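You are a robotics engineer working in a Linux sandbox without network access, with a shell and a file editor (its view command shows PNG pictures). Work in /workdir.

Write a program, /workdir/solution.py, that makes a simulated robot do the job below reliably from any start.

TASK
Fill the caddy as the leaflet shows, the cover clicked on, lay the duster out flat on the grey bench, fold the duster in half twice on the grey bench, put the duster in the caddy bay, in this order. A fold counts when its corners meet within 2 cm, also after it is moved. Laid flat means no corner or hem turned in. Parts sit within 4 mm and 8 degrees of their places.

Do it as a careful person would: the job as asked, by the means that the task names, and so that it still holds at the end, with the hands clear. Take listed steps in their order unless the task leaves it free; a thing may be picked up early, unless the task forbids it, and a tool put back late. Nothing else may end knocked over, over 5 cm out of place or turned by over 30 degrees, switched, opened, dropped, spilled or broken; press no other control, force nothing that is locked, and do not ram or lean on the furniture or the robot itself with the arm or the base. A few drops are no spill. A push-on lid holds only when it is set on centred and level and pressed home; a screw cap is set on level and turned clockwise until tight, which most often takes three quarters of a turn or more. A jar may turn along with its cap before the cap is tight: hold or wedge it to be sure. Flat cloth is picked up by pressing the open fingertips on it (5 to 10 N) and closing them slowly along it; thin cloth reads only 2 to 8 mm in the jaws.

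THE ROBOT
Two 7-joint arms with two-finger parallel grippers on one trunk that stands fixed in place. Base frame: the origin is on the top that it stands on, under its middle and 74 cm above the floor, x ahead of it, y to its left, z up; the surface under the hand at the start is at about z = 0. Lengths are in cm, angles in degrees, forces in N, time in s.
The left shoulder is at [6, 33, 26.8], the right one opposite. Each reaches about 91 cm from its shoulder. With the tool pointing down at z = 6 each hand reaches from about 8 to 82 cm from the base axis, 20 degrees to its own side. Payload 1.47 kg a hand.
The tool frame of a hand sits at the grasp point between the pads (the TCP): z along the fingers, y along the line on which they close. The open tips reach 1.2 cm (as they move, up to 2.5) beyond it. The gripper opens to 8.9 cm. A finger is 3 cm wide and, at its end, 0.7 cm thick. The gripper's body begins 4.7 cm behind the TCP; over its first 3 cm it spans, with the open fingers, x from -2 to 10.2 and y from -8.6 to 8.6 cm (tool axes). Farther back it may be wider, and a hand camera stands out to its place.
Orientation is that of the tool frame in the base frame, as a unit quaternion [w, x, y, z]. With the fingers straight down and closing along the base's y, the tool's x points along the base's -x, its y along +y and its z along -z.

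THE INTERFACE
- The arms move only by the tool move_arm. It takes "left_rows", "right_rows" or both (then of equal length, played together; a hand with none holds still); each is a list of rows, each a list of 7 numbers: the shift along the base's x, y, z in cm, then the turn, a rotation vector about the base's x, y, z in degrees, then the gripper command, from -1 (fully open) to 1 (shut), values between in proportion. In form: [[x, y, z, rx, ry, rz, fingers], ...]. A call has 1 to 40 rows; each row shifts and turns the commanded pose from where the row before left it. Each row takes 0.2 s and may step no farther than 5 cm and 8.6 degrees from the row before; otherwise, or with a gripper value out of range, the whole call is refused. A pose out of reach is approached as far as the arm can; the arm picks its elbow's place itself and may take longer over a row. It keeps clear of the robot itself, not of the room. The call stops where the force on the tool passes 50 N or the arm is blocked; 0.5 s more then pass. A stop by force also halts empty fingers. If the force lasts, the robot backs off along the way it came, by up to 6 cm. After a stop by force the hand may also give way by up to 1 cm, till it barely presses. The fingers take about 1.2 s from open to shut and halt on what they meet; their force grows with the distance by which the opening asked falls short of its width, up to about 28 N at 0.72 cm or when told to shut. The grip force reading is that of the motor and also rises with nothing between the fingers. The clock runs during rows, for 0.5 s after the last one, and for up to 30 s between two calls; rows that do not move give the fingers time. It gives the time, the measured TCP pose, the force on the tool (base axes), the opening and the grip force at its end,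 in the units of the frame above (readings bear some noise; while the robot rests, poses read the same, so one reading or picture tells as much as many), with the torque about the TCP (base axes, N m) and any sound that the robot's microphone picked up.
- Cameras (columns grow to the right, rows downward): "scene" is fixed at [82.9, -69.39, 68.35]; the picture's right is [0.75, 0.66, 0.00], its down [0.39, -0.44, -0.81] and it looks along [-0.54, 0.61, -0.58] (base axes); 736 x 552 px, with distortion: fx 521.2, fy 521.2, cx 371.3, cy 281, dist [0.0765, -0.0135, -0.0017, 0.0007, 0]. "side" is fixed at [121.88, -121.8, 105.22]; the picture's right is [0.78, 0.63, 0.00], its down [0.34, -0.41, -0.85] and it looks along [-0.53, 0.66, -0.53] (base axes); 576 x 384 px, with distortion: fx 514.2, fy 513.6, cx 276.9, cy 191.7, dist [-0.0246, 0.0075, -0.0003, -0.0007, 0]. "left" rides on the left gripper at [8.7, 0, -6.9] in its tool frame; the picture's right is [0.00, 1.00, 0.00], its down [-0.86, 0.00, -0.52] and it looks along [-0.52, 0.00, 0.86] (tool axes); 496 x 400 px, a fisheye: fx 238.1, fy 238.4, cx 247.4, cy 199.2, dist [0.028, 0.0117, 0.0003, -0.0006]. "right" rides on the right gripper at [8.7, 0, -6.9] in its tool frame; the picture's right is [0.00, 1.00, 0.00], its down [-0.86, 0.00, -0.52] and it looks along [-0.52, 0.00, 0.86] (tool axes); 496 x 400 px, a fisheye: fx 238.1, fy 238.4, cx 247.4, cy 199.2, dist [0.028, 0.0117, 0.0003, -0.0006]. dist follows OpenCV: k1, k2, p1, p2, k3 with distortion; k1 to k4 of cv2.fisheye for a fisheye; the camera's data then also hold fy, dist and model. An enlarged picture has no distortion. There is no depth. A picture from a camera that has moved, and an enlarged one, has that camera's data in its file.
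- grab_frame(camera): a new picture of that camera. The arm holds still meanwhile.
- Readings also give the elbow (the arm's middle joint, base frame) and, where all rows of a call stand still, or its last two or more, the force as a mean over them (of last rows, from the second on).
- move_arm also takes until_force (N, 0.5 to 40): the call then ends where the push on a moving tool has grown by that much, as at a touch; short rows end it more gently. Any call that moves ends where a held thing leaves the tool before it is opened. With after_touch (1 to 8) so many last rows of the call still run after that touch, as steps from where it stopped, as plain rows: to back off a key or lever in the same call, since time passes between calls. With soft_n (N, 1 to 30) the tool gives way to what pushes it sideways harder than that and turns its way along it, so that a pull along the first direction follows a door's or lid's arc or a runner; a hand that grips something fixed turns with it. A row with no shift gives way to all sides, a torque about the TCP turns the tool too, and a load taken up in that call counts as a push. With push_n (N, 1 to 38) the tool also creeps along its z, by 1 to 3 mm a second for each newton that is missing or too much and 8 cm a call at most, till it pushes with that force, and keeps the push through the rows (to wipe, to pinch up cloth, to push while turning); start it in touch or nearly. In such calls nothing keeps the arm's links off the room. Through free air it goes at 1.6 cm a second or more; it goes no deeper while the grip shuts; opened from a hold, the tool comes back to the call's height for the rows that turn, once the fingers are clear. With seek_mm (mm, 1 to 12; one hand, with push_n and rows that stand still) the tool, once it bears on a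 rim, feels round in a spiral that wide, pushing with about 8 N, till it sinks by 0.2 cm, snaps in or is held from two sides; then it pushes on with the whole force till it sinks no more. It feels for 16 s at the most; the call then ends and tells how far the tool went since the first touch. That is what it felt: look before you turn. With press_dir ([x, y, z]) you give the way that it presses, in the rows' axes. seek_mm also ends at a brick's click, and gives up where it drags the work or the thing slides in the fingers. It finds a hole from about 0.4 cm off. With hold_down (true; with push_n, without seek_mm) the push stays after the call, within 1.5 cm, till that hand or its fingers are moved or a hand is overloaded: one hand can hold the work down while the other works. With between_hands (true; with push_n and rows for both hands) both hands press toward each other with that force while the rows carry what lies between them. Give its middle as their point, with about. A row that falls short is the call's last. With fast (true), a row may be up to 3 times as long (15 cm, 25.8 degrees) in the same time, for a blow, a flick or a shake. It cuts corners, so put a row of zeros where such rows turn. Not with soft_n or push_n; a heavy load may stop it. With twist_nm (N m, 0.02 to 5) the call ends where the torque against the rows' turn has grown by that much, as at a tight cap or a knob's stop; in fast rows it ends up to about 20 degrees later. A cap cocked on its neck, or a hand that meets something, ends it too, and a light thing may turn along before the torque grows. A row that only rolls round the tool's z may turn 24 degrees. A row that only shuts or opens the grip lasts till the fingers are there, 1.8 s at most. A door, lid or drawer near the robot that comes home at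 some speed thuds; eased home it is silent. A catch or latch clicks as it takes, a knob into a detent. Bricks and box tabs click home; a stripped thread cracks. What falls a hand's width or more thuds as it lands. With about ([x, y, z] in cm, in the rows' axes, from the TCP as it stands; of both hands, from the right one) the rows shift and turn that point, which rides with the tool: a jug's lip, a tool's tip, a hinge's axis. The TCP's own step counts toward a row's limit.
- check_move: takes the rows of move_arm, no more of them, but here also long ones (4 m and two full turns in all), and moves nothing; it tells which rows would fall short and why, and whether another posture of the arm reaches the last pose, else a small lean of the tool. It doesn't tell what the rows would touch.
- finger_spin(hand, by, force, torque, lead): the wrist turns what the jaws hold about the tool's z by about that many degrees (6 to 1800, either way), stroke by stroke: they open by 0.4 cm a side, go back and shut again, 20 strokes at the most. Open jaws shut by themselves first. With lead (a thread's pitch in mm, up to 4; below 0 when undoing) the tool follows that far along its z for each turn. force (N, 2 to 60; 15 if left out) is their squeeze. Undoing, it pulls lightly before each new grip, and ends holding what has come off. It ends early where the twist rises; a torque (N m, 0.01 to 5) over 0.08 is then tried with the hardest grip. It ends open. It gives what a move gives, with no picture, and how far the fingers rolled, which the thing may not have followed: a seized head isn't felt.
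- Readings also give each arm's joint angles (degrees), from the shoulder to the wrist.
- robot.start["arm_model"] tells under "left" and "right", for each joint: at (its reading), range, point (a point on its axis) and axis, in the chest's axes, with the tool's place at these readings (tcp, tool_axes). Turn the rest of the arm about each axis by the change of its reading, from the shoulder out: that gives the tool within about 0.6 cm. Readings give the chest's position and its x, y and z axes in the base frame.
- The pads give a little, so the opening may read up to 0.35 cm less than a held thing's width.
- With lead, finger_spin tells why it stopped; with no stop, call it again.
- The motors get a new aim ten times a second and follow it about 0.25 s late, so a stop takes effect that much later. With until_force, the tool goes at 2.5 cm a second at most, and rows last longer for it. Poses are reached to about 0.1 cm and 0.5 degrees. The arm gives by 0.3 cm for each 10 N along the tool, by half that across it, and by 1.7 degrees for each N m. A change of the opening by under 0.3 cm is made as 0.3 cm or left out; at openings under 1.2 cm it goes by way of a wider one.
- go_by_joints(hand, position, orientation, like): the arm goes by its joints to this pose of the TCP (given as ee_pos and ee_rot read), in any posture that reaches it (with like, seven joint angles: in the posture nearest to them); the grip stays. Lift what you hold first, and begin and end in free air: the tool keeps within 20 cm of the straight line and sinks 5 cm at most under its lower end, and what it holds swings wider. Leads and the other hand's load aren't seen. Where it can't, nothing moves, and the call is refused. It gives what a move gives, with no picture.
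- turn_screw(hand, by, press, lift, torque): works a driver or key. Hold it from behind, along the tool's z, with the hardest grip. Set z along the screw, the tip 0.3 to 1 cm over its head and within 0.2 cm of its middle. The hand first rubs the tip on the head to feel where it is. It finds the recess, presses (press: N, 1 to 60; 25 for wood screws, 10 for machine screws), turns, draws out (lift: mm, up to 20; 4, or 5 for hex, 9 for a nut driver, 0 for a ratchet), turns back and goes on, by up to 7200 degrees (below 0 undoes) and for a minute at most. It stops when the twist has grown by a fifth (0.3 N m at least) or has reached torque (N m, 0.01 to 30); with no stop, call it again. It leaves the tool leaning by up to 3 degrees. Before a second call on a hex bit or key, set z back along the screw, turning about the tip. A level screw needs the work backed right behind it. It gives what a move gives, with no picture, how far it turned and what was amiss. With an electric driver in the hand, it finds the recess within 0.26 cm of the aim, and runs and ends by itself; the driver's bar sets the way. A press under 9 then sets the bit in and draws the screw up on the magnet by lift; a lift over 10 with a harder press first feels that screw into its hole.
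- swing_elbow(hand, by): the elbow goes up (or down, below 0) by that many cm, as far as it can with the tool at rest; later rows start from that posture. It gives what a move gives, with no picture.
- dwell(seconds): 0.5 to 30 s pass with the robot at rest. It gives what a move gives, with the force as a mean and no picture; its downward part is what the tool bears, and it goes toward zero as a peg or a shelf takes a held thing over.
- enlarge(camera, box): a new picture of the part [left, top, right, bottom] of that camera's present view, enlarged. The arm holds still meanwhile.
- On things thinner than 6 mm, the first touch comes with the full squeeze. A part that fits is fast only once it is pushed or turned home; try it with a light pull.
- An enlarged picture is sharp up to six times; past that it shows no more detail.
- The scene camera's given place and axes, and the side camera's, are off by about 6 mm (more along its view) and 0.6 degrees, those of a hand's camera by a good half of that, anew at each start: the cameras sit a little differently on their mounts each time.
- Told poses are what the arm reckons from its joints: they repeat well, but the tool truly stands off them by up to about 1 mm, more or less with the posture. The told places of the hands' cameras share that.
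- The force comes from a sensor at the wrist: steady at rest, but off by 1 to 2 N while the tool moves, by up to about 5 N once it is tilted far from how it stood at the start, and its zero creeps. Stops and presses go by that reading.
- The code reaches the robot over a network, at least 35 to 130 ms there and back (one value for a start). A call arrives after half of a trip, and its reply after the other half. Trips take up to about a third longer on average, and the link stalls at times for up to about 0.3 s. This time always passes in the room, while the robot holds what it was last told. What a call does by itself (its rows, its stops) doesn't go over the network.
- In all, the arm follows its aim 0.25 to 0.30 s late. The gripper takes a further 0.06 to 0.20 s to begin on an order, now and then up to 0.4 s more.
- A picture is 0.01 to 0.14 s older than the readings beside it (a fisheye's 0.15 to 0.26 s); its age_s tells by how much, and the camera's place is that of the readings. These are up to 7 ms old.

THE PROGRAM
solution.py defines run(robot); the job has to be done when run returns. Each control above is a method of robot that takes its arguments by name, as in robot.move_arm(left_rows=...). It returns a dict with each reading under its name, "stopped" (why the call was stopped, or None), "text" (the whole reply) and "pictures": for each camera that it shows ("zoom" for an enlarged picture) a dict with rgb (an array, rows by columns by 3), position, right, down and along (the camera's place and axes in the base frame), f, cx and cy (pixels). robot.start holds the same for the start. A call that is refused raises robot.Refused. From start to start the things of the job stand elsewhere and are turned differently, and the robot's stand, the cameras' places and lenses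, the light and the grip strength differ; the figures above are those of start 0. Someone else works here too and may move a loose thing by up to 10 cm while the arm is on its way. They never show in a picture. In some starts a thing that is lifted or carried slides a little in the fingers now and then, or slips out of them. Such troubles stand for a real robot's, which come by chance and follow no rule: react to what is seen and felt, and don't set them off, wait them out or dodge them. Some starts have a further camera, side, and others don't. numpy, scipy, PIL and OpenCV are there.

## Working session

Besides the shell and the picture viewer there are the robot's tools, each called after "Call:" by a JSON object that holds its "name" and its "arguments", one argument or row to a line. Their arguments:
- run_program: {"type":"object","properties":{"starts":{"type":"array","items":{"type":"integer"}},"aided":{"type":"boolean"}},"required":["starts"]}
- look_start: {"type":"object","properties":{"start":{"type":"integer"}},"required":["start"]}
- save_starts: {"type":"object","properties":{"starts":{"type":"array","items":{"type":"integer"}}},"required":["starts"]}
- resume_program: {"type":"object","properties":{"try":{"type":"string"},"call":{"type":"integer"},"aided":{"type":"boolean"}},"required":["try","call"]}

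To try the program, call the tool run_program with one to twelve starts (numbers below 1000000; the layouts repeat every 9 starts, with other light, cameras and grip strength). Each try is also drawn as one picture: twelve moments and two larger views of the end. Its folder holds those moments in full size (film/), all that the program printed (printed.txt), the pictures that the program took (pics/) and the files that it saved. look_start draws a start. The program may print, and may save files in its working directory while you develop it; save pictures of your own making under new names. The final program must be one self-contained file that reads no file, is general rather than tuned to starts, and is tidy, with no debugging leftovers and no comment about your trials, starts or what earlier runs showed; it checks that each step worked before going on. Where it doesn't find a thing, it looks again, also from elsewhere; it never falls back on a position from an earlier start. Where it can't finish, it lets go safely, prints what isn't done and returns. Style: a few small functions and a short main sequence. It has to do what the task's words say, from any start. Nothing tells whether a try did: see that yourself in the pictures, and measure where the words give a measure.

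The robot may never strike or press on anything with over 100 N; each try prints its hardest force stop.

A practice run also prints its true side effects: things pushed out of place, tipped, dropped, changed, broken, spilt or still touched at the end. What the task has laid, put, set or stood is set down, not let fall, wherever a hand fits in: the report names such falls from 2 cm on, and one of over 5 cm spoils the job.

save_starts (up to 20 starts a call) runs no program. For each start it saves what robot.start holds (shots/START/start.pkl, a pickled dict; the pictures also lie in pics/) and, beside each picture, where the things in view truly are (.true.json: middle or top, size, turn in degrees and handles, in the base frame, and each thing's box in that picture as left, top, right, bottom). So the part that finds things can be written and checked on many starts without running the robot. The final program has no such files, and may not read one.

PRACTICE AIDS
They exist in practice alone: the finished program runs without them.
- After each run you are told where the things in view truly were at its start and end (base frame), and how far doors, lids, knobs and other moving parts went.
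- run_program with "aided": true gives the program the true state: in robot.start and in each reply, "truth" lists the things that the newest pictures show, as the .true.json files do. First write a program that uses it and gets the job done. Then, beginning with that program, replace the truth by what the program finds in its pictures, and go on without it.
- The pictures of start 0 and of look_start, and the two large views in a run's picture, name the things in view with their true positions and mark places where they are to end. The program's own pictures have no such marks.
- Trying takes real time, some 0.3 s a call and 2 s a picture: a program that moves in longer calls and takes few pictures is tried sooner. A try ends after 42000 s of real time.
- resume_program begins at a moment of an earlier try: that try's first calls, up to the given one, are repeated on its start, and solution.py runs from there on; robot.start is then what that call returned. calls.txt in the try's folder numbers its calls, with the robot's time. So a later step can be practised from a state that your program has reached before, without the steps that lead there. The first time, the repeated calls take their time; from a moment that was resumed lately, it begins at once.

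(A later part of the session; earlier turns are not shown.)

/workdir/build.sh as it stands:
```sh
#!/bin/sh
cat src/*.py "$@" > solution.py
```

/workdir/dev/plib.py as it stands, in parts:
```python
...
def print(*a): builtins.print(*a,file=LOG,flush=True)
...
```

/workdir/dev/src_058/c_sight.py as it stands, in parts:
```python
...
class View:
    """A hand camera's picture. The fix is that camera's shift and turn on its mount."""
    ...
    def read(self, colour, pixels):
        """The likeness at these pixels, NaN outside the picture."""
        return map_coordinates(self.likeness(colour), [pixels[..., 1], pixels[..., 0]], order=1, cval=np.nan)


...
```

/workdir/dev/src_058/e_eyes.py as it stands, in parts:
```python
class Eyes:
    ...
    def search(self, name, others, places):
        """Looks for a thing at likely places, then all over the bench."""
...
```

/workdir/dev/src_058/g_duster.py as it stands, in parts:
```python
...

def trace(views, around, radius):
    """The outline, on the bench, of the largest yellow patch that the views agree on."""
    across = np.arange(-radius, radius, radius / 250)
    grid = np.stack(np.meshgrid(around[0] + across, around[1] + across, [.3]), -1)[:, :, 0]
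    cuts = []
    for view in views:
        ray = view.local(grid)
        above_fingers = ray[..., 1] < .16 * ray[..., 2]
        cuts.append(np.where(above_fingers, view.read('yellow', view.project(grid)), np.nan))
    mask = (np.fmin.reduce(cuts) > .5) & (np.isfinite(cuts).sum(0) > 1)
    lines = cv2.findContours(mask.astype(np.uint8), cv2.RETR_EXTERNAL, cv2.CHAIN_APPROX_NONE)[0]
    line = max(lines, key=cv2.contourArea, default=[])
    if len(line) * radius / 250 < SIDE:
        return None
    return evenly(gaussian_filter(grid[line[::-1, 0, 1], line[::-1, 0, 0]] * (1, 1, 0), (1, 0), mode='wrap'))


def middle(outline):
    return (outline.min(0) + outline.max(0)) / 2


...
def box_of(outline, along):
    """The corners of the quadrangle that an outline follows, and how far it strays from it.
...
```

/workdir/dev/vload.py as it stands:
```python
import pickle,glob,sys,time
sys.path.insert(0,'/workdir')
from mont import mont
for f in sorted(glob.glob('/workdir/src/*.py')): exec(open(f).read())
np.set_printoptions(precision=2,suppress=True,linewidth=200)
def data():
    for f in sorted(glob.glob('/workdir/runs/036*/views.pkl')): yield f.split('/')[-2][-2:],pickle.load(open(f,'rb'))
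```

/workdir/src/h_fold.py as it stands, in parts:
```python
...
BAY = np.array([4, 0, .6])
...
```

```bash
cd /workdir && grep -h "seek_mm" runs/05[5-9]_start*/log.txt | cut -c1-12,70-200; for n in bottle cover "black marker" "orange marker" eraser; do echo -n "$n: "; grep -h "fit 2 \['$n'\]" runs/05[5-9]_start*/log.txt | awk '{print $NF}' | sort -n | uniq -c | awk '{printf "%s×%s ", $2, $1}'; echo; done; cat dev/cv.py
```

```text
[254 #132]  , -1]} l [36.49 22.7   9.68] F[-0.2  0.2  0.2] w1.36 stopped in row 3 (left hand): it sank and bears again, or is the left tool wen
[512 #216]  , -1]} l [51.71 21.03  9.46] F[ 2.8 -0.8  8.1] w1.37  the left tool went since the first touch: [-0.28, -0.49, -0.04]
[144 #66]    -1]} l [45.96 23.94  8.43] F[-0.6 -2.7  8.9] w3.64  the left tool went since the first touch: [-0.6, -0.17, -0.12]
[345 #163]  , -1]} l [55.42 14.41  4.84] F[-0.3 -0.1  1.2] w3.59 stopped in row 3 (left hand): it sank and bears again, or is the left tool wen
[172 #91]    -1]} r [30.69 25.2  12.48] F[-0.2 -0.6  0.9] w2.81 stopped in row 3 (right hand): it sank and bears again, or i the right tool wen
[291 #156]  , -1]} l [36.44 27.13  9.72] F[-0.7 -0.1 -0.4] w1.37 stopped in row 3 (left hand): it sank and bears again, or is the left tool wen
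[329 #178]  , -1]} l [44.7  24.96  5.08] F[-2.9  3.8  9.5] w3.6  the left tool went since the first touch: [0.54, -0.19, -0.03]
[179 #92]    -1]} r [30.61 25.07 12.1 ] F[ 0.2 -0.5  1.2] w2.84 stopped in row 3 (right hand): it sank and bears again, or i the right tool wen
[259 #134]  , -1]} l [36.42 22.72  9.45] F[-0.2  0.3  0.5] w1.36 stopped in row 3 (left hand): it sank and bears again, or is the left tool wen
[310 #157]  , -1]} l [36.4  26.51  9.62] F[ 4.1 -1.4  7.8] w1.36  the left tool went since the first touch: [-0.15, -0.51, -0.01]
[290 #143]  , -1]} l [51.92 21.61  9.67] F[0.  0.2 0.7] w1.37 stopped in row 3 (left hand): it sank and bears again, or is the left tool went s
[336 #165]  , -1]} l [56.11 14.86  4.81] F[ 0.1 -0.1  0.1] w3.61 stopped in row 3 (left hand): it sank and bears again, or is the left tool wen
[174 #91]    -1]} r [30.48 25.18 12.08] F[ 0.3 -0.7  1.4] w2.81 stopped in row 3 (right hand): it sank and bears again, or i the right tool wen
[386 #200]  , -1]} l [43.5  24.82  3.9 ] F[-0.3  3.3  7.1] w7.0  the left tool went since the first touch: [0.51, -0.21, -0.05]
[213 #113]  , -1]} r [30.78 25.14 12.18] F[ 0.1 -0.2  1.1] w2.79 stopped in row 3 (right hand): it sank and bears again, or i the right tool we
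[311 #164]  , -1]} l [36.37 22.71  9.37] F[-0.4  0.1  1. ] w1.36 stopped in row 3 (left hand): it sank and bears again, or is the left tool wen
[417 #218]  , -1]} l [44.47 24.99  4.74] F[0.1 3.2 6.7] w3.59  the left tool went since the first touch: [0.5, -0.26, -0.08]
[241 #127]  , -1]} r [30.73 25.41 12.17] F[ 0.3 -0.9  1.4] w2.8 stopped in row 3 (right hand): it sank and bears again, or i the right tool wen
[312 #167]  , -1]} l [36.15 22.54  9.48] F[ 3.6 -0.3  6.5] w1.37  the left tool went since the first touch: [-0.25, -0.5, -0.01]
[390 #196]  , -1]} l [36.05 26.5   9.52] F[ 3.9 -0.4  6.9] w1.37  the left tool went since the first touch: [-0.32, -0.49, -0.02]
[458 #224]  , -1]} l [43.87 24.55  4.9 ] F[ 0.  -0.1  0.3] w3.61 stopped in row 3 (left hand): it sank and bears again, or is the left tool wen
[180 #94]    -1]} r [30.67 25.26 12.39] F[-0.4  0.   1.2] w2.83 stopped in row 3 (right hand): it sank and bears again, or i the right tool wen
[300 #158]  , -1]} l [36.51 27.03  9.63] F[-0.4  0.5  0.9] w1.37 stopped in row 3 (left hand): it sank and bears again, or is the left tool wen
[175 #94]    -1]} r [30.72 25.17 12.34] F[-0.4 -0.4  1.1] w2.88 stopped in row 3 (right hand): it sank and bears again, or i the right tool wen
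[254 #137]  , -1]} l [36.47 22.64  9.41] F[-0.2 -0.1  1. ] w1.34 stopped in row 3 (left hand): it sank and bears again, or is the left tool wen
[256 #132]  , -1]} l [36.28 22.74  9.56] F[-0.3  0.7  0.6] w1.36 stopped in row 3 (left hand): it sank and bears again, or is the left tool wen
[121 #66]    -1]} r [30.87 35.05  7.56] F[-0.9 -0.8 -0.1] w3.68 stopped in row 3 (right hand): it sank and bears again, or i the right tool wen
[170 #91]    -1]} r [30.75 35.2  12.21] F[-0.7 -0.6  0.5] w2.85 stopped in row 3 (right hand): it sank and bears again, or i the right tool wen
[252 #132]  , -1]} l [36.2  32.78  9.4 ] F[-0.3 -0.4  1. ] w1.36 stopped in row 3 (left hand): it sank and bears again, or is the left tool wen
[300 #155]  , -1]} l [36.26 37.11  9.51] F[ 0.  -0.3  0.7] w1.36 stopped in row 3 (left hand): it sank and bears again, or is the left tool wen
[339 #177]  , -1]} l [43.99 35.2   4.72] F[ 0.  -0.3  0.5] w3.6 stopped in row 3 (left hand): it sank and bears again, or is the left tool went
[176 #90]    -1]} r [30.76 25.21 12.41] F[-0.3 -1.3  1.3] w2.79 stopped in row 3 (right hand): it sank and bears again, or i the right tool wen
[255 #133]  , -1]} l [36.56 22.02 10.11] F[2.7 1.3 6.5] w1.36  the left tool went since the first touch: [0.04, -0.59, -0.01]
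[255 #123]  , -1]} l [48.32 18.38  9.24] F[ 1.4 -3.2  7. ] w1.36  the left tool went since the first touch: [-0.55, -0.2, -0.02]
[178 #91]    -1]} r [30.55 24.92 12.2 ] F[ 0.5 -0.1  1.7] w2.83 stopped in row 3 (right hand): it sank and bears again, or i the right tool wen
[258 #133]  , -1]} l [36.12 22.66  9.5 ] F[-0.6 -0.1  1. ] w1.35 stopped in row 3 (left hand): it sank and bears again, or is the left tool wen
[342 #177]  , -1]} l [43.75 24.85  4.86] F[-0.4  0.3  1.4] w3.59 stopped in row 3 (left hand): it sank and bears again, or is the left tool wen
[229 #111]  , -1]} r [31.33 24.91 12.33] F[-1.8  2.8  6.7] w2.87  the right tool went since the first touch: [0.53, -0.16, 0.1]
[327 #154]  , -1]} l [36.68 22.54  9.31] F[3.1 2.  7.2] w1.35  the left tool went since the first touch: [0.16, -0.55, -0.01]
[408 #183]  , -1]} l [36.69 26.84  9.49] F[ 0.  -0.1  0.6] w1.35 stopped in row 3 (left hand): it sank and bears again, or is the left tool wen
[177 #91]    -1]} r [30.69 25.08 12.38] F[ 0.4 -0.8  1.2] w2.83 stopped in row 3 (right hand): it sank and bears again, or i the right tool wen
[183 #92]    -1]} r [30.93 35.28 12.42] F[-0.3 -0.1  0.7] w2.89 stopped in row 3 (right hand): it sank and bears again, or i the right tool wen
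[261 #132]  , -1]} l [36.48 32.84  9.53] F[0.1 0.1 1.2] w1.37 stopped in row 3 (left hand): it sank and bears again, or is the left tool went s
[349 #175]  , -1]} l [44.99 35.35  5.  ] F[0.8 3.  6. ] w3.59  the left tool went since the first touch: [0.54, 0.13, -0.01]
[222 #116]  , -1]} r [31.22 24.96 12.34] F[-1.4  3.1  7.1] w2.89  the right tool went since the first touch: [0.47, -0.22, 0.05]
[181 #91]    -1]} r [30.79 25.26 11.95] F[-0.1 -0.4  1.4] w2.88 stopped in row 3 (right hand): it sank and bears again, or i the right tool wen
[178 #92]    -1]} r [31.23 25.05 12.36] F[-2.5  3.1  7.6] w2.84  the right tool went since the first touch: [0.54, -0.15, 0.07]
[184 #93]    -1]} r [30.62 25.34 11.74] F[-0.2 -0.9  1.7] w2.89 stopped in row 3 (right hand): it sank and bears again, or i the right tool wen
[262 #135]  , -1]} l [35.92 22.9   9.13] F[-0.1 -0.1  0.5] w1.36 stopped in row 3 (left hand): it sank and bears again, or is the left tool wen
[314 #158]  , -1]} l [35.9  27.13  9.25] F[ 0.3 -0.3  0.4] w1.36 stopped in row 3 (left hand): it sank and bears again, or is the left tool wen
[174 #92]    -1]} r [30.66 25.12 12.31] F[ 0.  -0.6  1. ] w2.79 stopped in row 3 (right hand): it sank and bears again, or i the right tool wen
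[291 #155]  , -1]} l [36.33 26.95  9.43] F[ 0.6 -0.4  1.2] w1.36 stopped in row 3 (left hand): it sank and bears again, or is the left tool wen
[172 #93]    -1]} r [30.77 25.13 12.26] F[ 0.1 -0.3  1.1] w2.83 stopped in row 3 (right hand): it sank and bears again, or i the right tool wen
[330 #178]  , -1]} l [44.63 25.03  4.71] F[-1.6  3.8 10. ] w3.61  the left tool went since the first touch: [0.5, -0.26, -0.04]
[298 #150]  , -1]} l [36.6  37.18  9.53] F[-0.6 -0.3  0.4] w1.36 stopped in row 3 (left hand): it sank and bears again, or is the left tool wen
[337 #172]  , -1]} l [44.35 35.66  4.78] F[ 0.1 -1.   0.7] w3.6 stopped in row 3 (left hand): it sank and bears again, or is the left tool went
[168 #92]    -1]} r [31.   25.15 12.36] F[-0.2 -0.4  0.9] w2.88 stopped in row 3 (right hand): it sank and bears again, or i the right tool wen
[300 #156]  , -1]} l [36.31 27.24  9.57] F[ 0.4 -0.2  1. ] w1.36 stopped in row 3 (left hand): it sank and bears again, or is the left tool wen
[342 #180]  , -1]} r [43.02 24.9   4.45] F[ 4.  -1.5  7.5] w3.61  the right tool went since the first touch: [-0.18, -0.54, -0.03]
[134 #68]    -1]} r [30.53 24.62  8.15] F[ 3.6 -0.7  6.4] w3.59  the right tool went since the first touch: [-0.29, -0.49, -0.06]
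[281 #137]  , -1]} l [35.81 22.3   9.56] F[-0.1 -0.2  0.8] w1.35 stopped in row 3 (left hand): it sank and bears again, or is the left tool wen
[331 #160]  , -1]} l [36.06 26.66  9.8 ] F[-0.1  0.7  1.2] w1.35 stopped in row 3 (left hand): it sank and bears again, or is the left tool wen
[370 #182]  , -1]} l [43.73 24.46  5.36] F[ 0.3 -0.1 -0.5] w3.59 stopped in row 3 (left hand): it sank and bears again, or is the left tool wen
[210 #97]    -1]} l [46.26 24.16 12.17] F[-0.5  0.2  1.5] w2.87 stopped in row 3 (left hand): it sank and bears again, or is the left tool went
[313 #155]  , -1]} l [51.9  21.54  9.37] F[-0.1 -0.2  0.3] w1.36 stopped in row 3 (left hand): it sank and bears again, or is the left tool wen
[359 #181]  , -1]} l [56.33 14.27  4.75] F[3.  1.6 6.5] w3.6  the left tool went since the first touch: [0.14, -0.53, -0.02]
[248 #121]  , -1]} l [48.82 18.64  9.37] F[-0.5  0.1  1.2] w1.37 stopped in row 3 (left hand): it sank and bears again, or is the left tool wen
[375 #185]  , -1]} l [55.77 14.42  4.71] F[ 1.7 -0.3  9. ] w3.59  the left tool went since the first touch: [-0.33, -0.5, -0.04]
[247 #131]  , -1]} l [36.46 22.7   9.53] F[-0.6  0.   1.2] w1.37 stopped in row 3 (left hand): it sank and bears again, or is the left tool wen
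[127 #64]    -1]} r [30.39 24.56  8.12] F[ 3.  -1.2  7.5] w3.6  the right tool went since the first touch: [-0.29, -0.54, -0.1]
[262 #133]  , -1]} l [36.07 22.35  9.6 ] F[0.2 0.5 1. ] w1.37 stopped in row 3 (left hand): it sank and bears again, or is the left tool went s
[312 #155]  , -1]} l [35.94 26.18  9.83] F[ 3.8 -0.8  8. ] w1.37  the left tool went since the first touch: [-0.21, -0.5, -0.01]
[258 #133]  , -1]} l [36.44 22.69  9.4 ] F[-0.5  0.2  1.6] w1.36 stopped in row 3 (left hand): it sank and bears again, or is the left tool wen
[170 #91]    -1]} r [30.75 25.3  12.34] F[ 0.3 -0.5  1.3] w2.88 stopped in row 3 (right hand): it sank and bears again, or i the right tool wen
[246 #134]  , -1]} l [36.36 22.75  9.54] F[-0.2  0.6  0.6] w1.36 stopped in row 3 (left hand): it sank and bears again, or is the left tool wen
[237 #122]  , -1]} r [30.94 34.97 12.44] F[ 0.  -0.5  0.5] w2.83 stopped in row 3 (right hand): it sank and bears again, or i the right tool we
[177 #93]    -1]} r [30.73 25.23 12.4 ] F[-0.2 -0.7  1.8] w2.88 stopped in row 3 (right hand): it sank and bears again, or i the right tool wen
[254 #135]  , -1]} l [36.36 22.68  9.49] F[-0.8  0.5  0.8] w1.37 stopped in row 3 (left hand): it sank and bears again, or is the left tool wen
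[186 #84]    -1]} l [46.79 23.55 12.55] F[0.3 3.6 6.4] w2.89  the left tool went since the first touch: [0.29, -0.46, 0.1]
[264 #119]  , -1]} l [48.92 18.29  9.37] F[-0.1  0.1  0.2] w1.37 stopped in row 3 (left hand): it sank and bears again, or is the left tool wen
[312 #141]  , -1]} l [51.89 21.31  9.51] F[-0.1 -0.1  0.3] w1.37 stopped in row 3 (left hand): it sank and bears again, or is the left tool wen
[187 #89]    -1]} l [46.38 24.15 12.19] F[ 0.1 -0.2  1.1] w2.83 stopped in row 3 (left hand): it sank and bears again, or is the left tool went
[265 #130]  , -1]} l [51.87 21.58  9.58] F[-0.4 -0.5  1. ] w1.36 stopped in row 3 (left hand): it sank and bears again, or is the left tool wen
[183 #90]    -1]} r [30.69 25.07 12.07] F[ 0.1 -0.3  1.6] w2.88 stopped in row 3 (right hand): it sank and bears again, or i the right tool wen
[262 #133]  , -1]} l [36.32 22.69  9.35] F[-0.1  0.4  0.5] w1.35 stopped in row 3 (left hand): it sank and bears again, or is the left tool wen
[311 #156]  , -1]} l [36.37 26.97  9.37] F[-0.3  0.4  0.8] w1.35 stopped in row 3 (left hand): it sank and bears again, or is the left tool wen
[354 #178]  , -1]} l [44.49 25.34  4.64] F[-0.4  3.7  5.8] w3.6  the left tool went since the first touch: [0.58, 0.12, -0.02]
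[186 #93]    -1]} r [30.9  24.92 12.1 ] F[-0.1 -1.1  1. ] w2.88 stopped in row 3 (right hand): it sank and bears again, or i the right tool wen
[269 #136]  , -1]} l [36.45 22.58  9.47] F[-0.1 -0.1  1.2] w1.36 stopped in row 3 (left hand): it sank and bears again, or is the left tool wen
[317 #159]  , -1]} l [36.5  26.86  9.52] F[-0.4 -0.2  0.8] w1.36 stopped in row 3 (left hand): it sank and bears again, or is the left tool wen
[185 #95]    -1]} r [30.96 25.56 12.7 ] F[-2.7 -1.   5.6] w2.16  the right tool went since the first touch: [0.22, 0.52, -0.19]
[251 #120]  , -1]} r [30.7  25.41 11.78] F[ 0.2 -0.2  0.6] w2.81 stopped in row 3 (right hand): it sank and bears again, or i the right tool we
[514 #245]  , -1]} l [38.03 28.91 14.78] F[ 1.  -0.8  5.9] w1.4  the left tool went since the first touch: [-0.36, 0.37, -0.28]
[184 #92]    -1]} r [31.18 24.88 12.27] F[-2.   2.5  7.9] w2.88  the right tool went since the first touch: [0.46, -0.23, 0.06]
[280 #135]  , -1]} l [36.64 22.9   9.44] F[-0.3  0.3  0.8] w1.37 stopped in row 3 (left hand): it sank and bears again, or is the left tool wen
[180 #92]    -1]} r [30.48 35.29 12.21] F[ 0.7 -1.3 -0.6] w2.82 stopped in row 3 (right hand): it sank and bears again, or i the right tool wen
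[265 #133]  , -1]} l [36.58 32.43  9.59] F[0.3 3.8 7.6] w1.34  the left tool went since the first touch: [0.52, -0.22, -0.03]
[356 #175]  , -1]} r [43.16 24.88  4.72] F[ 3.7 -2.   8.2] w3.61  the right tool went since the first touch: [-0.13, -0.56, -0.02]
[308 #155]  , -1]} l [36.43 27.    9.55] F[0.2 0.4 0.7] w1.35 stopped in row 3 (left hand): it sank and bears again, or is the left tool went s
[348 #177]  , -1]} l [44.14 25.17  4.74] F[0.1 0.5 0.8] w3.6 stopped in row 3 (left hand): it sank and bears again, or is the left tool went si
[243 #116]  , -1]} l [48.7  18.62  9.53] F[-0.5  0.1  0.7] w1.35 stopped in row 3 (left hand): it sank and bears again, or is the left tool wen
[179 #92]    -1]} r [30.62 25.7  12.74] F[-0.1  0.   0.8] w2.89 stopped in row 3 (right hand): it sank and bears again, or i the right tool wen
[302 #156]  , -1]} l [36.03 26.87  9.64] F[ 2.7 -1.6  5.9] w1.37  the left tool went since the first touch: [-0.25, -0.53, -0.02]
[396 #198]  , -1]} r [42.87 23.01  4.55] F[-1.1 -0.6 -0.1] w6.99 stopped in row 3 (right hand): it sank and bears again, or i the right tool we
[264 #135]  , -1]} l [36.16 22.58  9.53] F[0.3 0.  1.1] w1.36 stopped in row 3 (left hand): it sank and bears again, or is the left tool went s
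[238 #118]  , -1]} r [30.62 25.2  12.04] F[-0.4 -0.8  0.7] w2.84 stopped in row 3 (right hand): it sank and bears again, or i the right tool we
[422 #212]  , -1]} l [44.37 25.    4.92] F[-1.9  3.8 10.2] w3.6  the left tool went since the first touch: [0.47, -0.28, -0.04]
[179 #92]    -1]} r [30.81 25.12 12.33] F[-0.1 -0.3  0.2] w2.83 stopped in row 3 (right hand): it sank and bears again, or i the right tool wen
[344 #177]  , -1]} l [44.   25.07  4.81] F[-0.8  0.5  0.9] w3.6 stopped in row 3 (left hand): it sank and bears again, or is the left tool went
[179 #92]    -1]} r [30.6  35.32 12.41] F[-0.2  0.   1.1] w2.88 stopped in row 3 (right hand): it sank and bears again, or i the right tool wen
[338 #173]  , -1]} l [43.76 35.42  4.85] F[0.1 0.  0.3] w3.61 stopped in row 3 (left hand): it sank and bears again, or is the left tool went s
bottle: 0.11×2 0.12×1 0.13×2 0.14×1 0.15×2 0.18×2 0.20×1 0.21×1 0.60×2 0.61×2 0.62×1 0.65×1 0.66×5 0.67×15 0.68×16 0.69×10 0.70×5 0.73×1 0.76×1 
cover: 0.20×1 0.25×1 0.26×3 0.27×2 0.28×1 0.30×2 0.39×2 0.40×2 0.44×2 0.48×1 0.72×1 0.73×2 0.74×1 0.75×5 0.76×3 0.77×3 0.78×5 0.79×3 0.80×4 0.81×3 0.82×2 0.83×6 0.84×2 0.85×4 0.86×8 0.87×3 0.88×7 0.89×10 0.90×6 0.91×3 0.92×5 0.93×4 0.94×4 0.95×11 0.96×8 0.97×2 
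black marker: 0.60×1 0.62×1 0.64×1 0.65×2 0.66×2 0.67×3 0.68×3 0.69×7 0.70×5 0.71×11 0.72×6 0.73×1 0.78×2 0.79×1 0.80×3 0.81×3 0.82×3 0.83×2 0.85×1 
orange marker: 0.16×1 0.19×1 0.20×1 0.21×1 0.27×1 0.28×1 0.37×1 0.39×1 0.80×1 0.81×2 0.82×2 0.83×4 0.86×1 0.88×1 0.90×2 0.91×7 0.92×7 0.93×17 0.94×11 0.95×2 
eraser: 0.00×10 0.39×1 0.47×1 0.48×1 0.54×1 0.59×1 0.69×4 0.71×4 0.72×1 0.74×1 0.75×1 0.76×1 0.77×1 0.78×4 0.79×6 0.80×10 0.81×8 0.82×5 0.83×3 0.84×1 0.86×2 0.87×3 0.88×1 
# python3 dev/cv.py RUNDIR [first last] : the first view of each look at the duster, with outline and true corners
exec(open('/workdir/dev/vload.py').read())
ims=[]
for d in sys.argv[1].split(','):
  D=pickle.load(open(glob.glob('/workdir/runs/'+d)[0]+'/views.pkl','rb')); I=[i for i,v in enumerate(D) if 'outline' in v]
  for i in (I if len(sys.argv)<3 else eval('I[%s]'%sys.argv[2])):
    v=D[i-2]; V=View(v['pic'],v['hand'],v['fix']); o=D[i]['outline']; c=middle(o)
    a=np.arange(-20,20,.1); G=np.stack(np.meshgrid(c[0]-a,c[1]-a,[.4],indexing='ij'),-1)[:,:,0]; P=V.project(G).astype(np.float32)
    im=np.clip(cv2.remap(V.rgb,P[...,0],P[...,1],cv2.INTER_CUBIC)[...,::-1]*(125/np.median(V.rgb)),0,255).astype(np.uint8).copy()
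    px=lambda q:(int((c[1]-q[1]+20)*10),int((c[0]-q[0]+20)*10))
    for q in o[::3]: cv2.circle(im,px(q),0,(255,0,0),2)
    for t in D[i]['truth'] or []:
        if t['name']=='duster':
            for k,q in enumerate(t['own_corners']): cv2.circle(im,px(q),3,(0,0,255),-1); cv2.putText(im,str(k),px(q),0,.6,(0,0,200),2)
    cv2.putText(im,d[-2:]+' #%d'%D[i]['n'],(5,15),0,.5,(0,255,0)); ims.append(im)
mont(ims,cols=min(len(ims),int(sys.argv[3]) if len(sys.argv)>3 else 4),w=int(sys.argv[4]) if len(sys.argv)>4 else 340)
```

```bash
cd /workdir && for s in 142 143 149; do grep -h -B2 "seek_mm" runs/059_start$s/log.txt | sed -E "s/move_arm //; s/stopped in row ([0-9]+) .*first touch/r\1/; s/stopped in row ([0-9]+).*/r\1/; s/'push_n.*-1\]/seek/; s/the (left|right) tool went since the first touch//" | cut -c1-130; done; python3 - <<'E'
import re,glob,numpy as np,collections
R=collections.defaultdict(list)
for f in glob.glob('/workdir/runs/05[5-9]_start*/log.txt'):
    for l in open(f):
        m=re.search(r"seek_mm.* w([\d.]+) .*touch: \[(.*?)\]",l)
        if m: R[round(float(m[1])/.75)].append(eval(m[2]))
for k,v in R.items():
    v=np.array(v); print(k*.75,len(v),np.sort(v[:,2]).round(1))
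E
```

```text
[178 #90]   {'until_force': 4} r [30.63 25.08 13.37] F[ 0.4 -0.3 -0.2] w2.88 r15
[182 #91]   {'until_force': 6} r [30.69 25.06 13.3 ] F[ 0.4 -0.2  0. ] w2.88 r3
[184 #92]   {seek} r [31.18 24.88 12.27] F[-2.   2.5  7.9] w2.88  : [0.46, -0.23, 0.06]
--
[275 #133]   {'until_force': 4} l [36.56 22.88 12.66] F[-0.3  0.5  0.3] w1.37 r15
[279 #134]   {'until_force': 6} l [36.59 22.91 12.63] F[-0.5  0.5  0.4] w1.37 r2
[280 #135]   {seek} l [36.64 22.9   9.44] F[-0.3  0.3  0.8] w1.37 r3: [0.01, -0.03, -3.16]
[175 #90]   {'until_force': 4} r [30.55 35.15 13.41] F[ 0.8 -0.4 -0.9] w2.82 r15
[179 #91]   {'until_force': 6} r [30.5  35.12 13.39] F[ 1.1 -0.6 -1.4] w2.82 r3
[180 #92]   {seek} r [30.48 35.29 12.21] F[ 0.7 -1.3 -0.6] w2.82 r3: [-0.09, 0.1, -1.17]
--
[260 #131]   {'until_force': 4} l [36.02 32.69 12.85] F[-0.2  0.5  0. ] w1.34 r15
[264 #132]   {'until_force': 6} l [36.02 32.66 12.81] F[-0.3  0.  -0.1] w1.34 r2
[265 #133]   {seek} l [36.58 32.43  9.59] F[0.3 3.8 7.6] w1.34  : [0.52, -0.22, -0.03]
[259 #133]   {'until_force': 4} l [36.27 22.64 12.73] F[0.1 0.4 0.5] w1.36 r15
[263 #134]   {'until_force': 6} l [36.3  22.64 12.75] F[-0.1  0.3  1. ] w1.36 r2
[264 #135]   {seek} l [36.16 22.58  9.53] F[0.3 0.  1.1] w1.36 r3: [-0.17, -0.04, -3.22]
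3.0 35 [-1.3 -1.3 -1.3 -1.3 -1.2 -1.2 -1.2 -1.2 -1.2 -1.2 -1.2 -1.2 -1.2 -1.2
 -1.2 -1.2 -1.2 -1.2 -1.2 -1.2 -1.2 -1.1 -1.1 -1.1 -1.1 -1.1 -1.1 -1.1
 -1.1 -0.7  0.   0.1  0.1  0.1  0.1]
1.5 49 [-3.4 -3.4 -3.3 -3.3 -3.3 -3.3 -3.3 -3.3 -3.3 -3.3 -3.3 -3.3 -3.3 -3.2
 -3.2 -3.2 -3.2 -3.2 -3.2 -3.2 -3.2 -3.2 -3.2 -3.2 -3.2 -3.2 -3.2 -3.2
 -3.2 -3.2 -3.2 -3.2 -3.2 -3.2 -3.2 -3.2 -3.2 -3.1 -0.3 -0.  -0.  -0.
 -0.  -0.  -0.  -0.  -0.  -0.  -0. ]
3.75 24 [-3.4 -1.  -1.  -1.  -1.  -1.  -1.  -1.  -1.  -1.  -0.9 -0.1 -0.1 -0.1
 -0.1 -0.  -0.  -0.  -0.  -0.  -0.  -0.  -0.  -0. ]
2.25 1 [-0.2]
6.75 2 [-1. -0.]
```

```bash
cd /workdir && ./build.sh && cat dev/vload.py | head -20 && cat > /tmp/b1.py <<'E'
exec(open('/workdir/dev/vload.py').read())
import inspect
src=open('/workdir/src/g_duster.py').read()
src=src[src.index('def trace'):src.index('def middle')].replace('radius):','radius,z):').replace('[.3]','[z]'); exec(src)
for d in sorted(glob.glob('/workdir/runs/059_*')):
    D=pickle.load(open(d+'/views.pkl','rb'))
    for i,v in enumerate(D):
        if 'outline' not in v: continue
        t=[t for t in v['truth'] if t['name']=='duster'][0]; p,axes=v['poses']['caddy']; c=middle(v['outline'])
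        if np.abs((c-p)@axes-BAY)[:2].max()>8: continue
        V=[View(x['pic'],x['hand'],x['fix']) for x in D[i-2:i+1]]; out=''
        for z in (.3,1.8,2.6):
            o=trace(V,c,30,z); k,s=box_of(o,axes[:,0]); L=((o-p)@axes-BAY)[:,:2]
            out+=' | %.1f %s'%(s,np.linalg.norm(k-np.roll(k,-1,0),axis=1).round(1))
        print(d[-3:],out,L.min(0).round(1),L.max(0).round(1),'top',t['top_z'])
E
python3 /tmp/b1.py
```

```text
import pickle,glob,sys,time
sys.path.insert(0,'/workdir')
from mont import mont
for f in sorted(glob.glob('/workdir/src/*.py')): exec(open(f).read())
np.set_printoptions(precision=2,suppress=True,linewidth=200)
def data():
    for f in sorted(glob.glob('/workdir/runs/036*/views.pkl')): yield f.split('/')[-2][-2:],pickle.load(open(f,'rb'))
142  | 2.8 [13.5 12.6 14.2 14.6] | 2.7 [13.7 13.7 14.4 15.8] | 2.3 [13.6 13.1 14.3 15.5] [-9.5 -5.3] [5.9 9.4] top 4.7
142  | 2.9 [13.7 13.2 13.5 14.9] | 2.8 [14.5 13.9 14.4 16. ] | 2.2 [14.  13.1 14.  15.3] [-9.2 -6.5] [5.9 8.1] top 3.9
143  | 0.9 [12.7 13.5 13.4 15.4] | 0.8 [13.5 13.6 14.2 15.5] | 0.9 [13.6 13.2 13.2 15.2] [-8.4 -6.1] [6.7 8.1] top 4.1
143  | 1.0 [12.  13.2 13.8 14.5] | 1.0 [12.9 13.6 14.6 15.5] | 0.9 [12.8 13.2 14.3 15. ] [-7.7 -5. ] [7.4 9.3] top 4.2
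144  | 2.1 [14.  13.  13.7 13.9] | 2.1 [14.7 13.7 14.5 15.4] | 1.6 [14.3 12.9 14.1 15. ] [-8.8 -6.5] [6.2 9.3] top 3.5
144  | 2.0 [14.3 13.  14.3 14.3] | 1.8 [14.5 14.1 14.7 15.4] | 1.1 [14.1 13.2 14.6 14.6] [-7.8 -5.5] [6.8 9.3] top 3.7
145  | 0.8 [14.1 13.4 13.7 14.5] | 1.0 [14.5 13.9 14.3 15.1] | 0.9 [14.3 13.5 14.  14.3] [-7.3 -6.1] [7.6 8.5] top 3.7
145  | 1.5 [14.1 12.  13.7 14.4] | 1.3 [14.5 13.3 13.9 15.3] | 0.8 [14.5 13.8 13.6 13.7] [-8.3 -6.1] [6.7 8.7] top 4.5
147  | 0.6 [14.2 15.3 14.1 14.3] | 0.7 [14.8 15.8 14.3 14.6] | 0.8 [14.1 15.3 14.1 14.1] [-7.1 -8.6] [8.2 6.2] top 3.8
147  | 0.8 [12.8 15.5 14.  14. ] | 1.0 [13.1 16.  14.5 14.3] | 0.8 [12.3 15.3 14.1 14.2] [-7.6 -8.5] [7.7 6. ] top 4.5
148  | 1.5 [13.7 12.3 14.2 14.7] | 1.5 [14.6 13.5 14.3 15.8] | 1.0 [14.5 13.2 13.6 15.5] [-7.9 -5.2] [7.4 9.3] top 3.5
148  | 2.5 [14.6 12.1 13.7 14.3] | 2.4 [14.7 13.4 13.9 15.5] | 2.2 [14.5 13.8 13.8 15.6] [-9.5 -6.5] [6.1 8.5] top 4.3
149  | 0.5 [14.  13.4 13.8 14.2] | 0.6 [14.6 14.1 14.  15. ] | 0.9 [14.6 14.1 13.6 15.3] [-7.7 -6.2] [7.6 8.6] top 3.7
149  | 1.8 [14.2 12.8 13.5 14. ] | 1.6 [14.6 14.  13.6 15. ] | 1.1 [14.7 13.6 12.8 15.3] [-8.  -5.8] [7.4 8.9] top 4.0
150  | 2.2 [14.  12.3 13.3 14.3] | 2.0 [14.5 13.3 14.2 15.3] | 1.4 [14.2 12.8 14.2 14.8] [-8.4 -5.6] [6.3 9.5] top 3.8
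150  | 2.3 [14.4 12.1 13.6 14.1] | 2.2 [14.7 13.2 13.9 15.3] | 1.6 [14.4 13.2 14.1 15. ] [-8.5 -6.1] [6.8 8.8] top 3.6
151  | 2.4 [14.6 12.5 13.6 14.5] | 2.4 [14.7 13.6 14.  15.8] | 1.9 [14.1 13.6 13.7 15.3] [-8.9 -6.7] [6.4 8.3] top 3.9
151  | 2.8 [14.3 12.8 13.1 14. ] | 2.7 [14.8 13.8 13.9 15. ] | 2.6 [13.9 13.4 14.1 15.5] [-9.8 -6.8] [5.7 8.6] top 3.7
152  | 0.8 [13.8 14.1 13.4 15. ] | 0.8 [14.8 14.4 14.2 15.2] | 0.8 [14.1 13.9 13.1 15.1] [-7.9 -6.4] [7.3 8.1] top 4.6
152  | 0.9 [13.4 14.1 13.  15. ] | 0.9 [14.4 14.3 13.9 15.2] | 0.8 [14.  14.1 12.9 15.1] [-8.2 -5.3] [7.1 9.3] top 4.7
```

```bash
cd /workdir && python3 dev/cv.py 059_start142,059_start151,059_start145 -3: 3 380; python3 dev/ev4.py '059_start14[25]' 059_start151
```

```text
142  F1  0.6, 0.5  1.2, 0.5  F2   0.6, 0.4|  0.4, 1.2| -0.2,-0.9| MAX 2.2 w1.0  CA   0.2, 0.7|  0.6, 1.1|  0.0,-1.3| MAX 2.4 w2.2 o0.25  CA  -0.6, 1.1| -0.3, 1.3| -1.5,-0.7| MAX 2.3 w2.2 o0.26
145  F1  0.2, 0.5  1.0, 0.5  F2   0.3, 0.5|  0.3, 0.5| -0.3,-0.9| MAX 1.5 w1.1  CA  -0.0, 0.7|  0.2, 0.5| -0.9,-0.9| MAX 1.8 w2.0 o0.25  CA  -0.1, 0.6|  0.1, 0.5| -1.3,-0.8| MAX 1.9 w2.0 o0.25
151  F1  1.3,-0.5  0.3,-0.5  F2   1.3,-0.6|  0.6, 0.7|  0.8,-1.4| MAX 2.1 w0.9  CA   0.7,-0.8|  0.1, 0.5|  0.5,-2.2| MAX 2.7 w2.2 o0.26  CA   0.5, 0.0|  0.3, 0.6|  1.1,-2.3| MAX 3.0 w2.1 o0.26
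```

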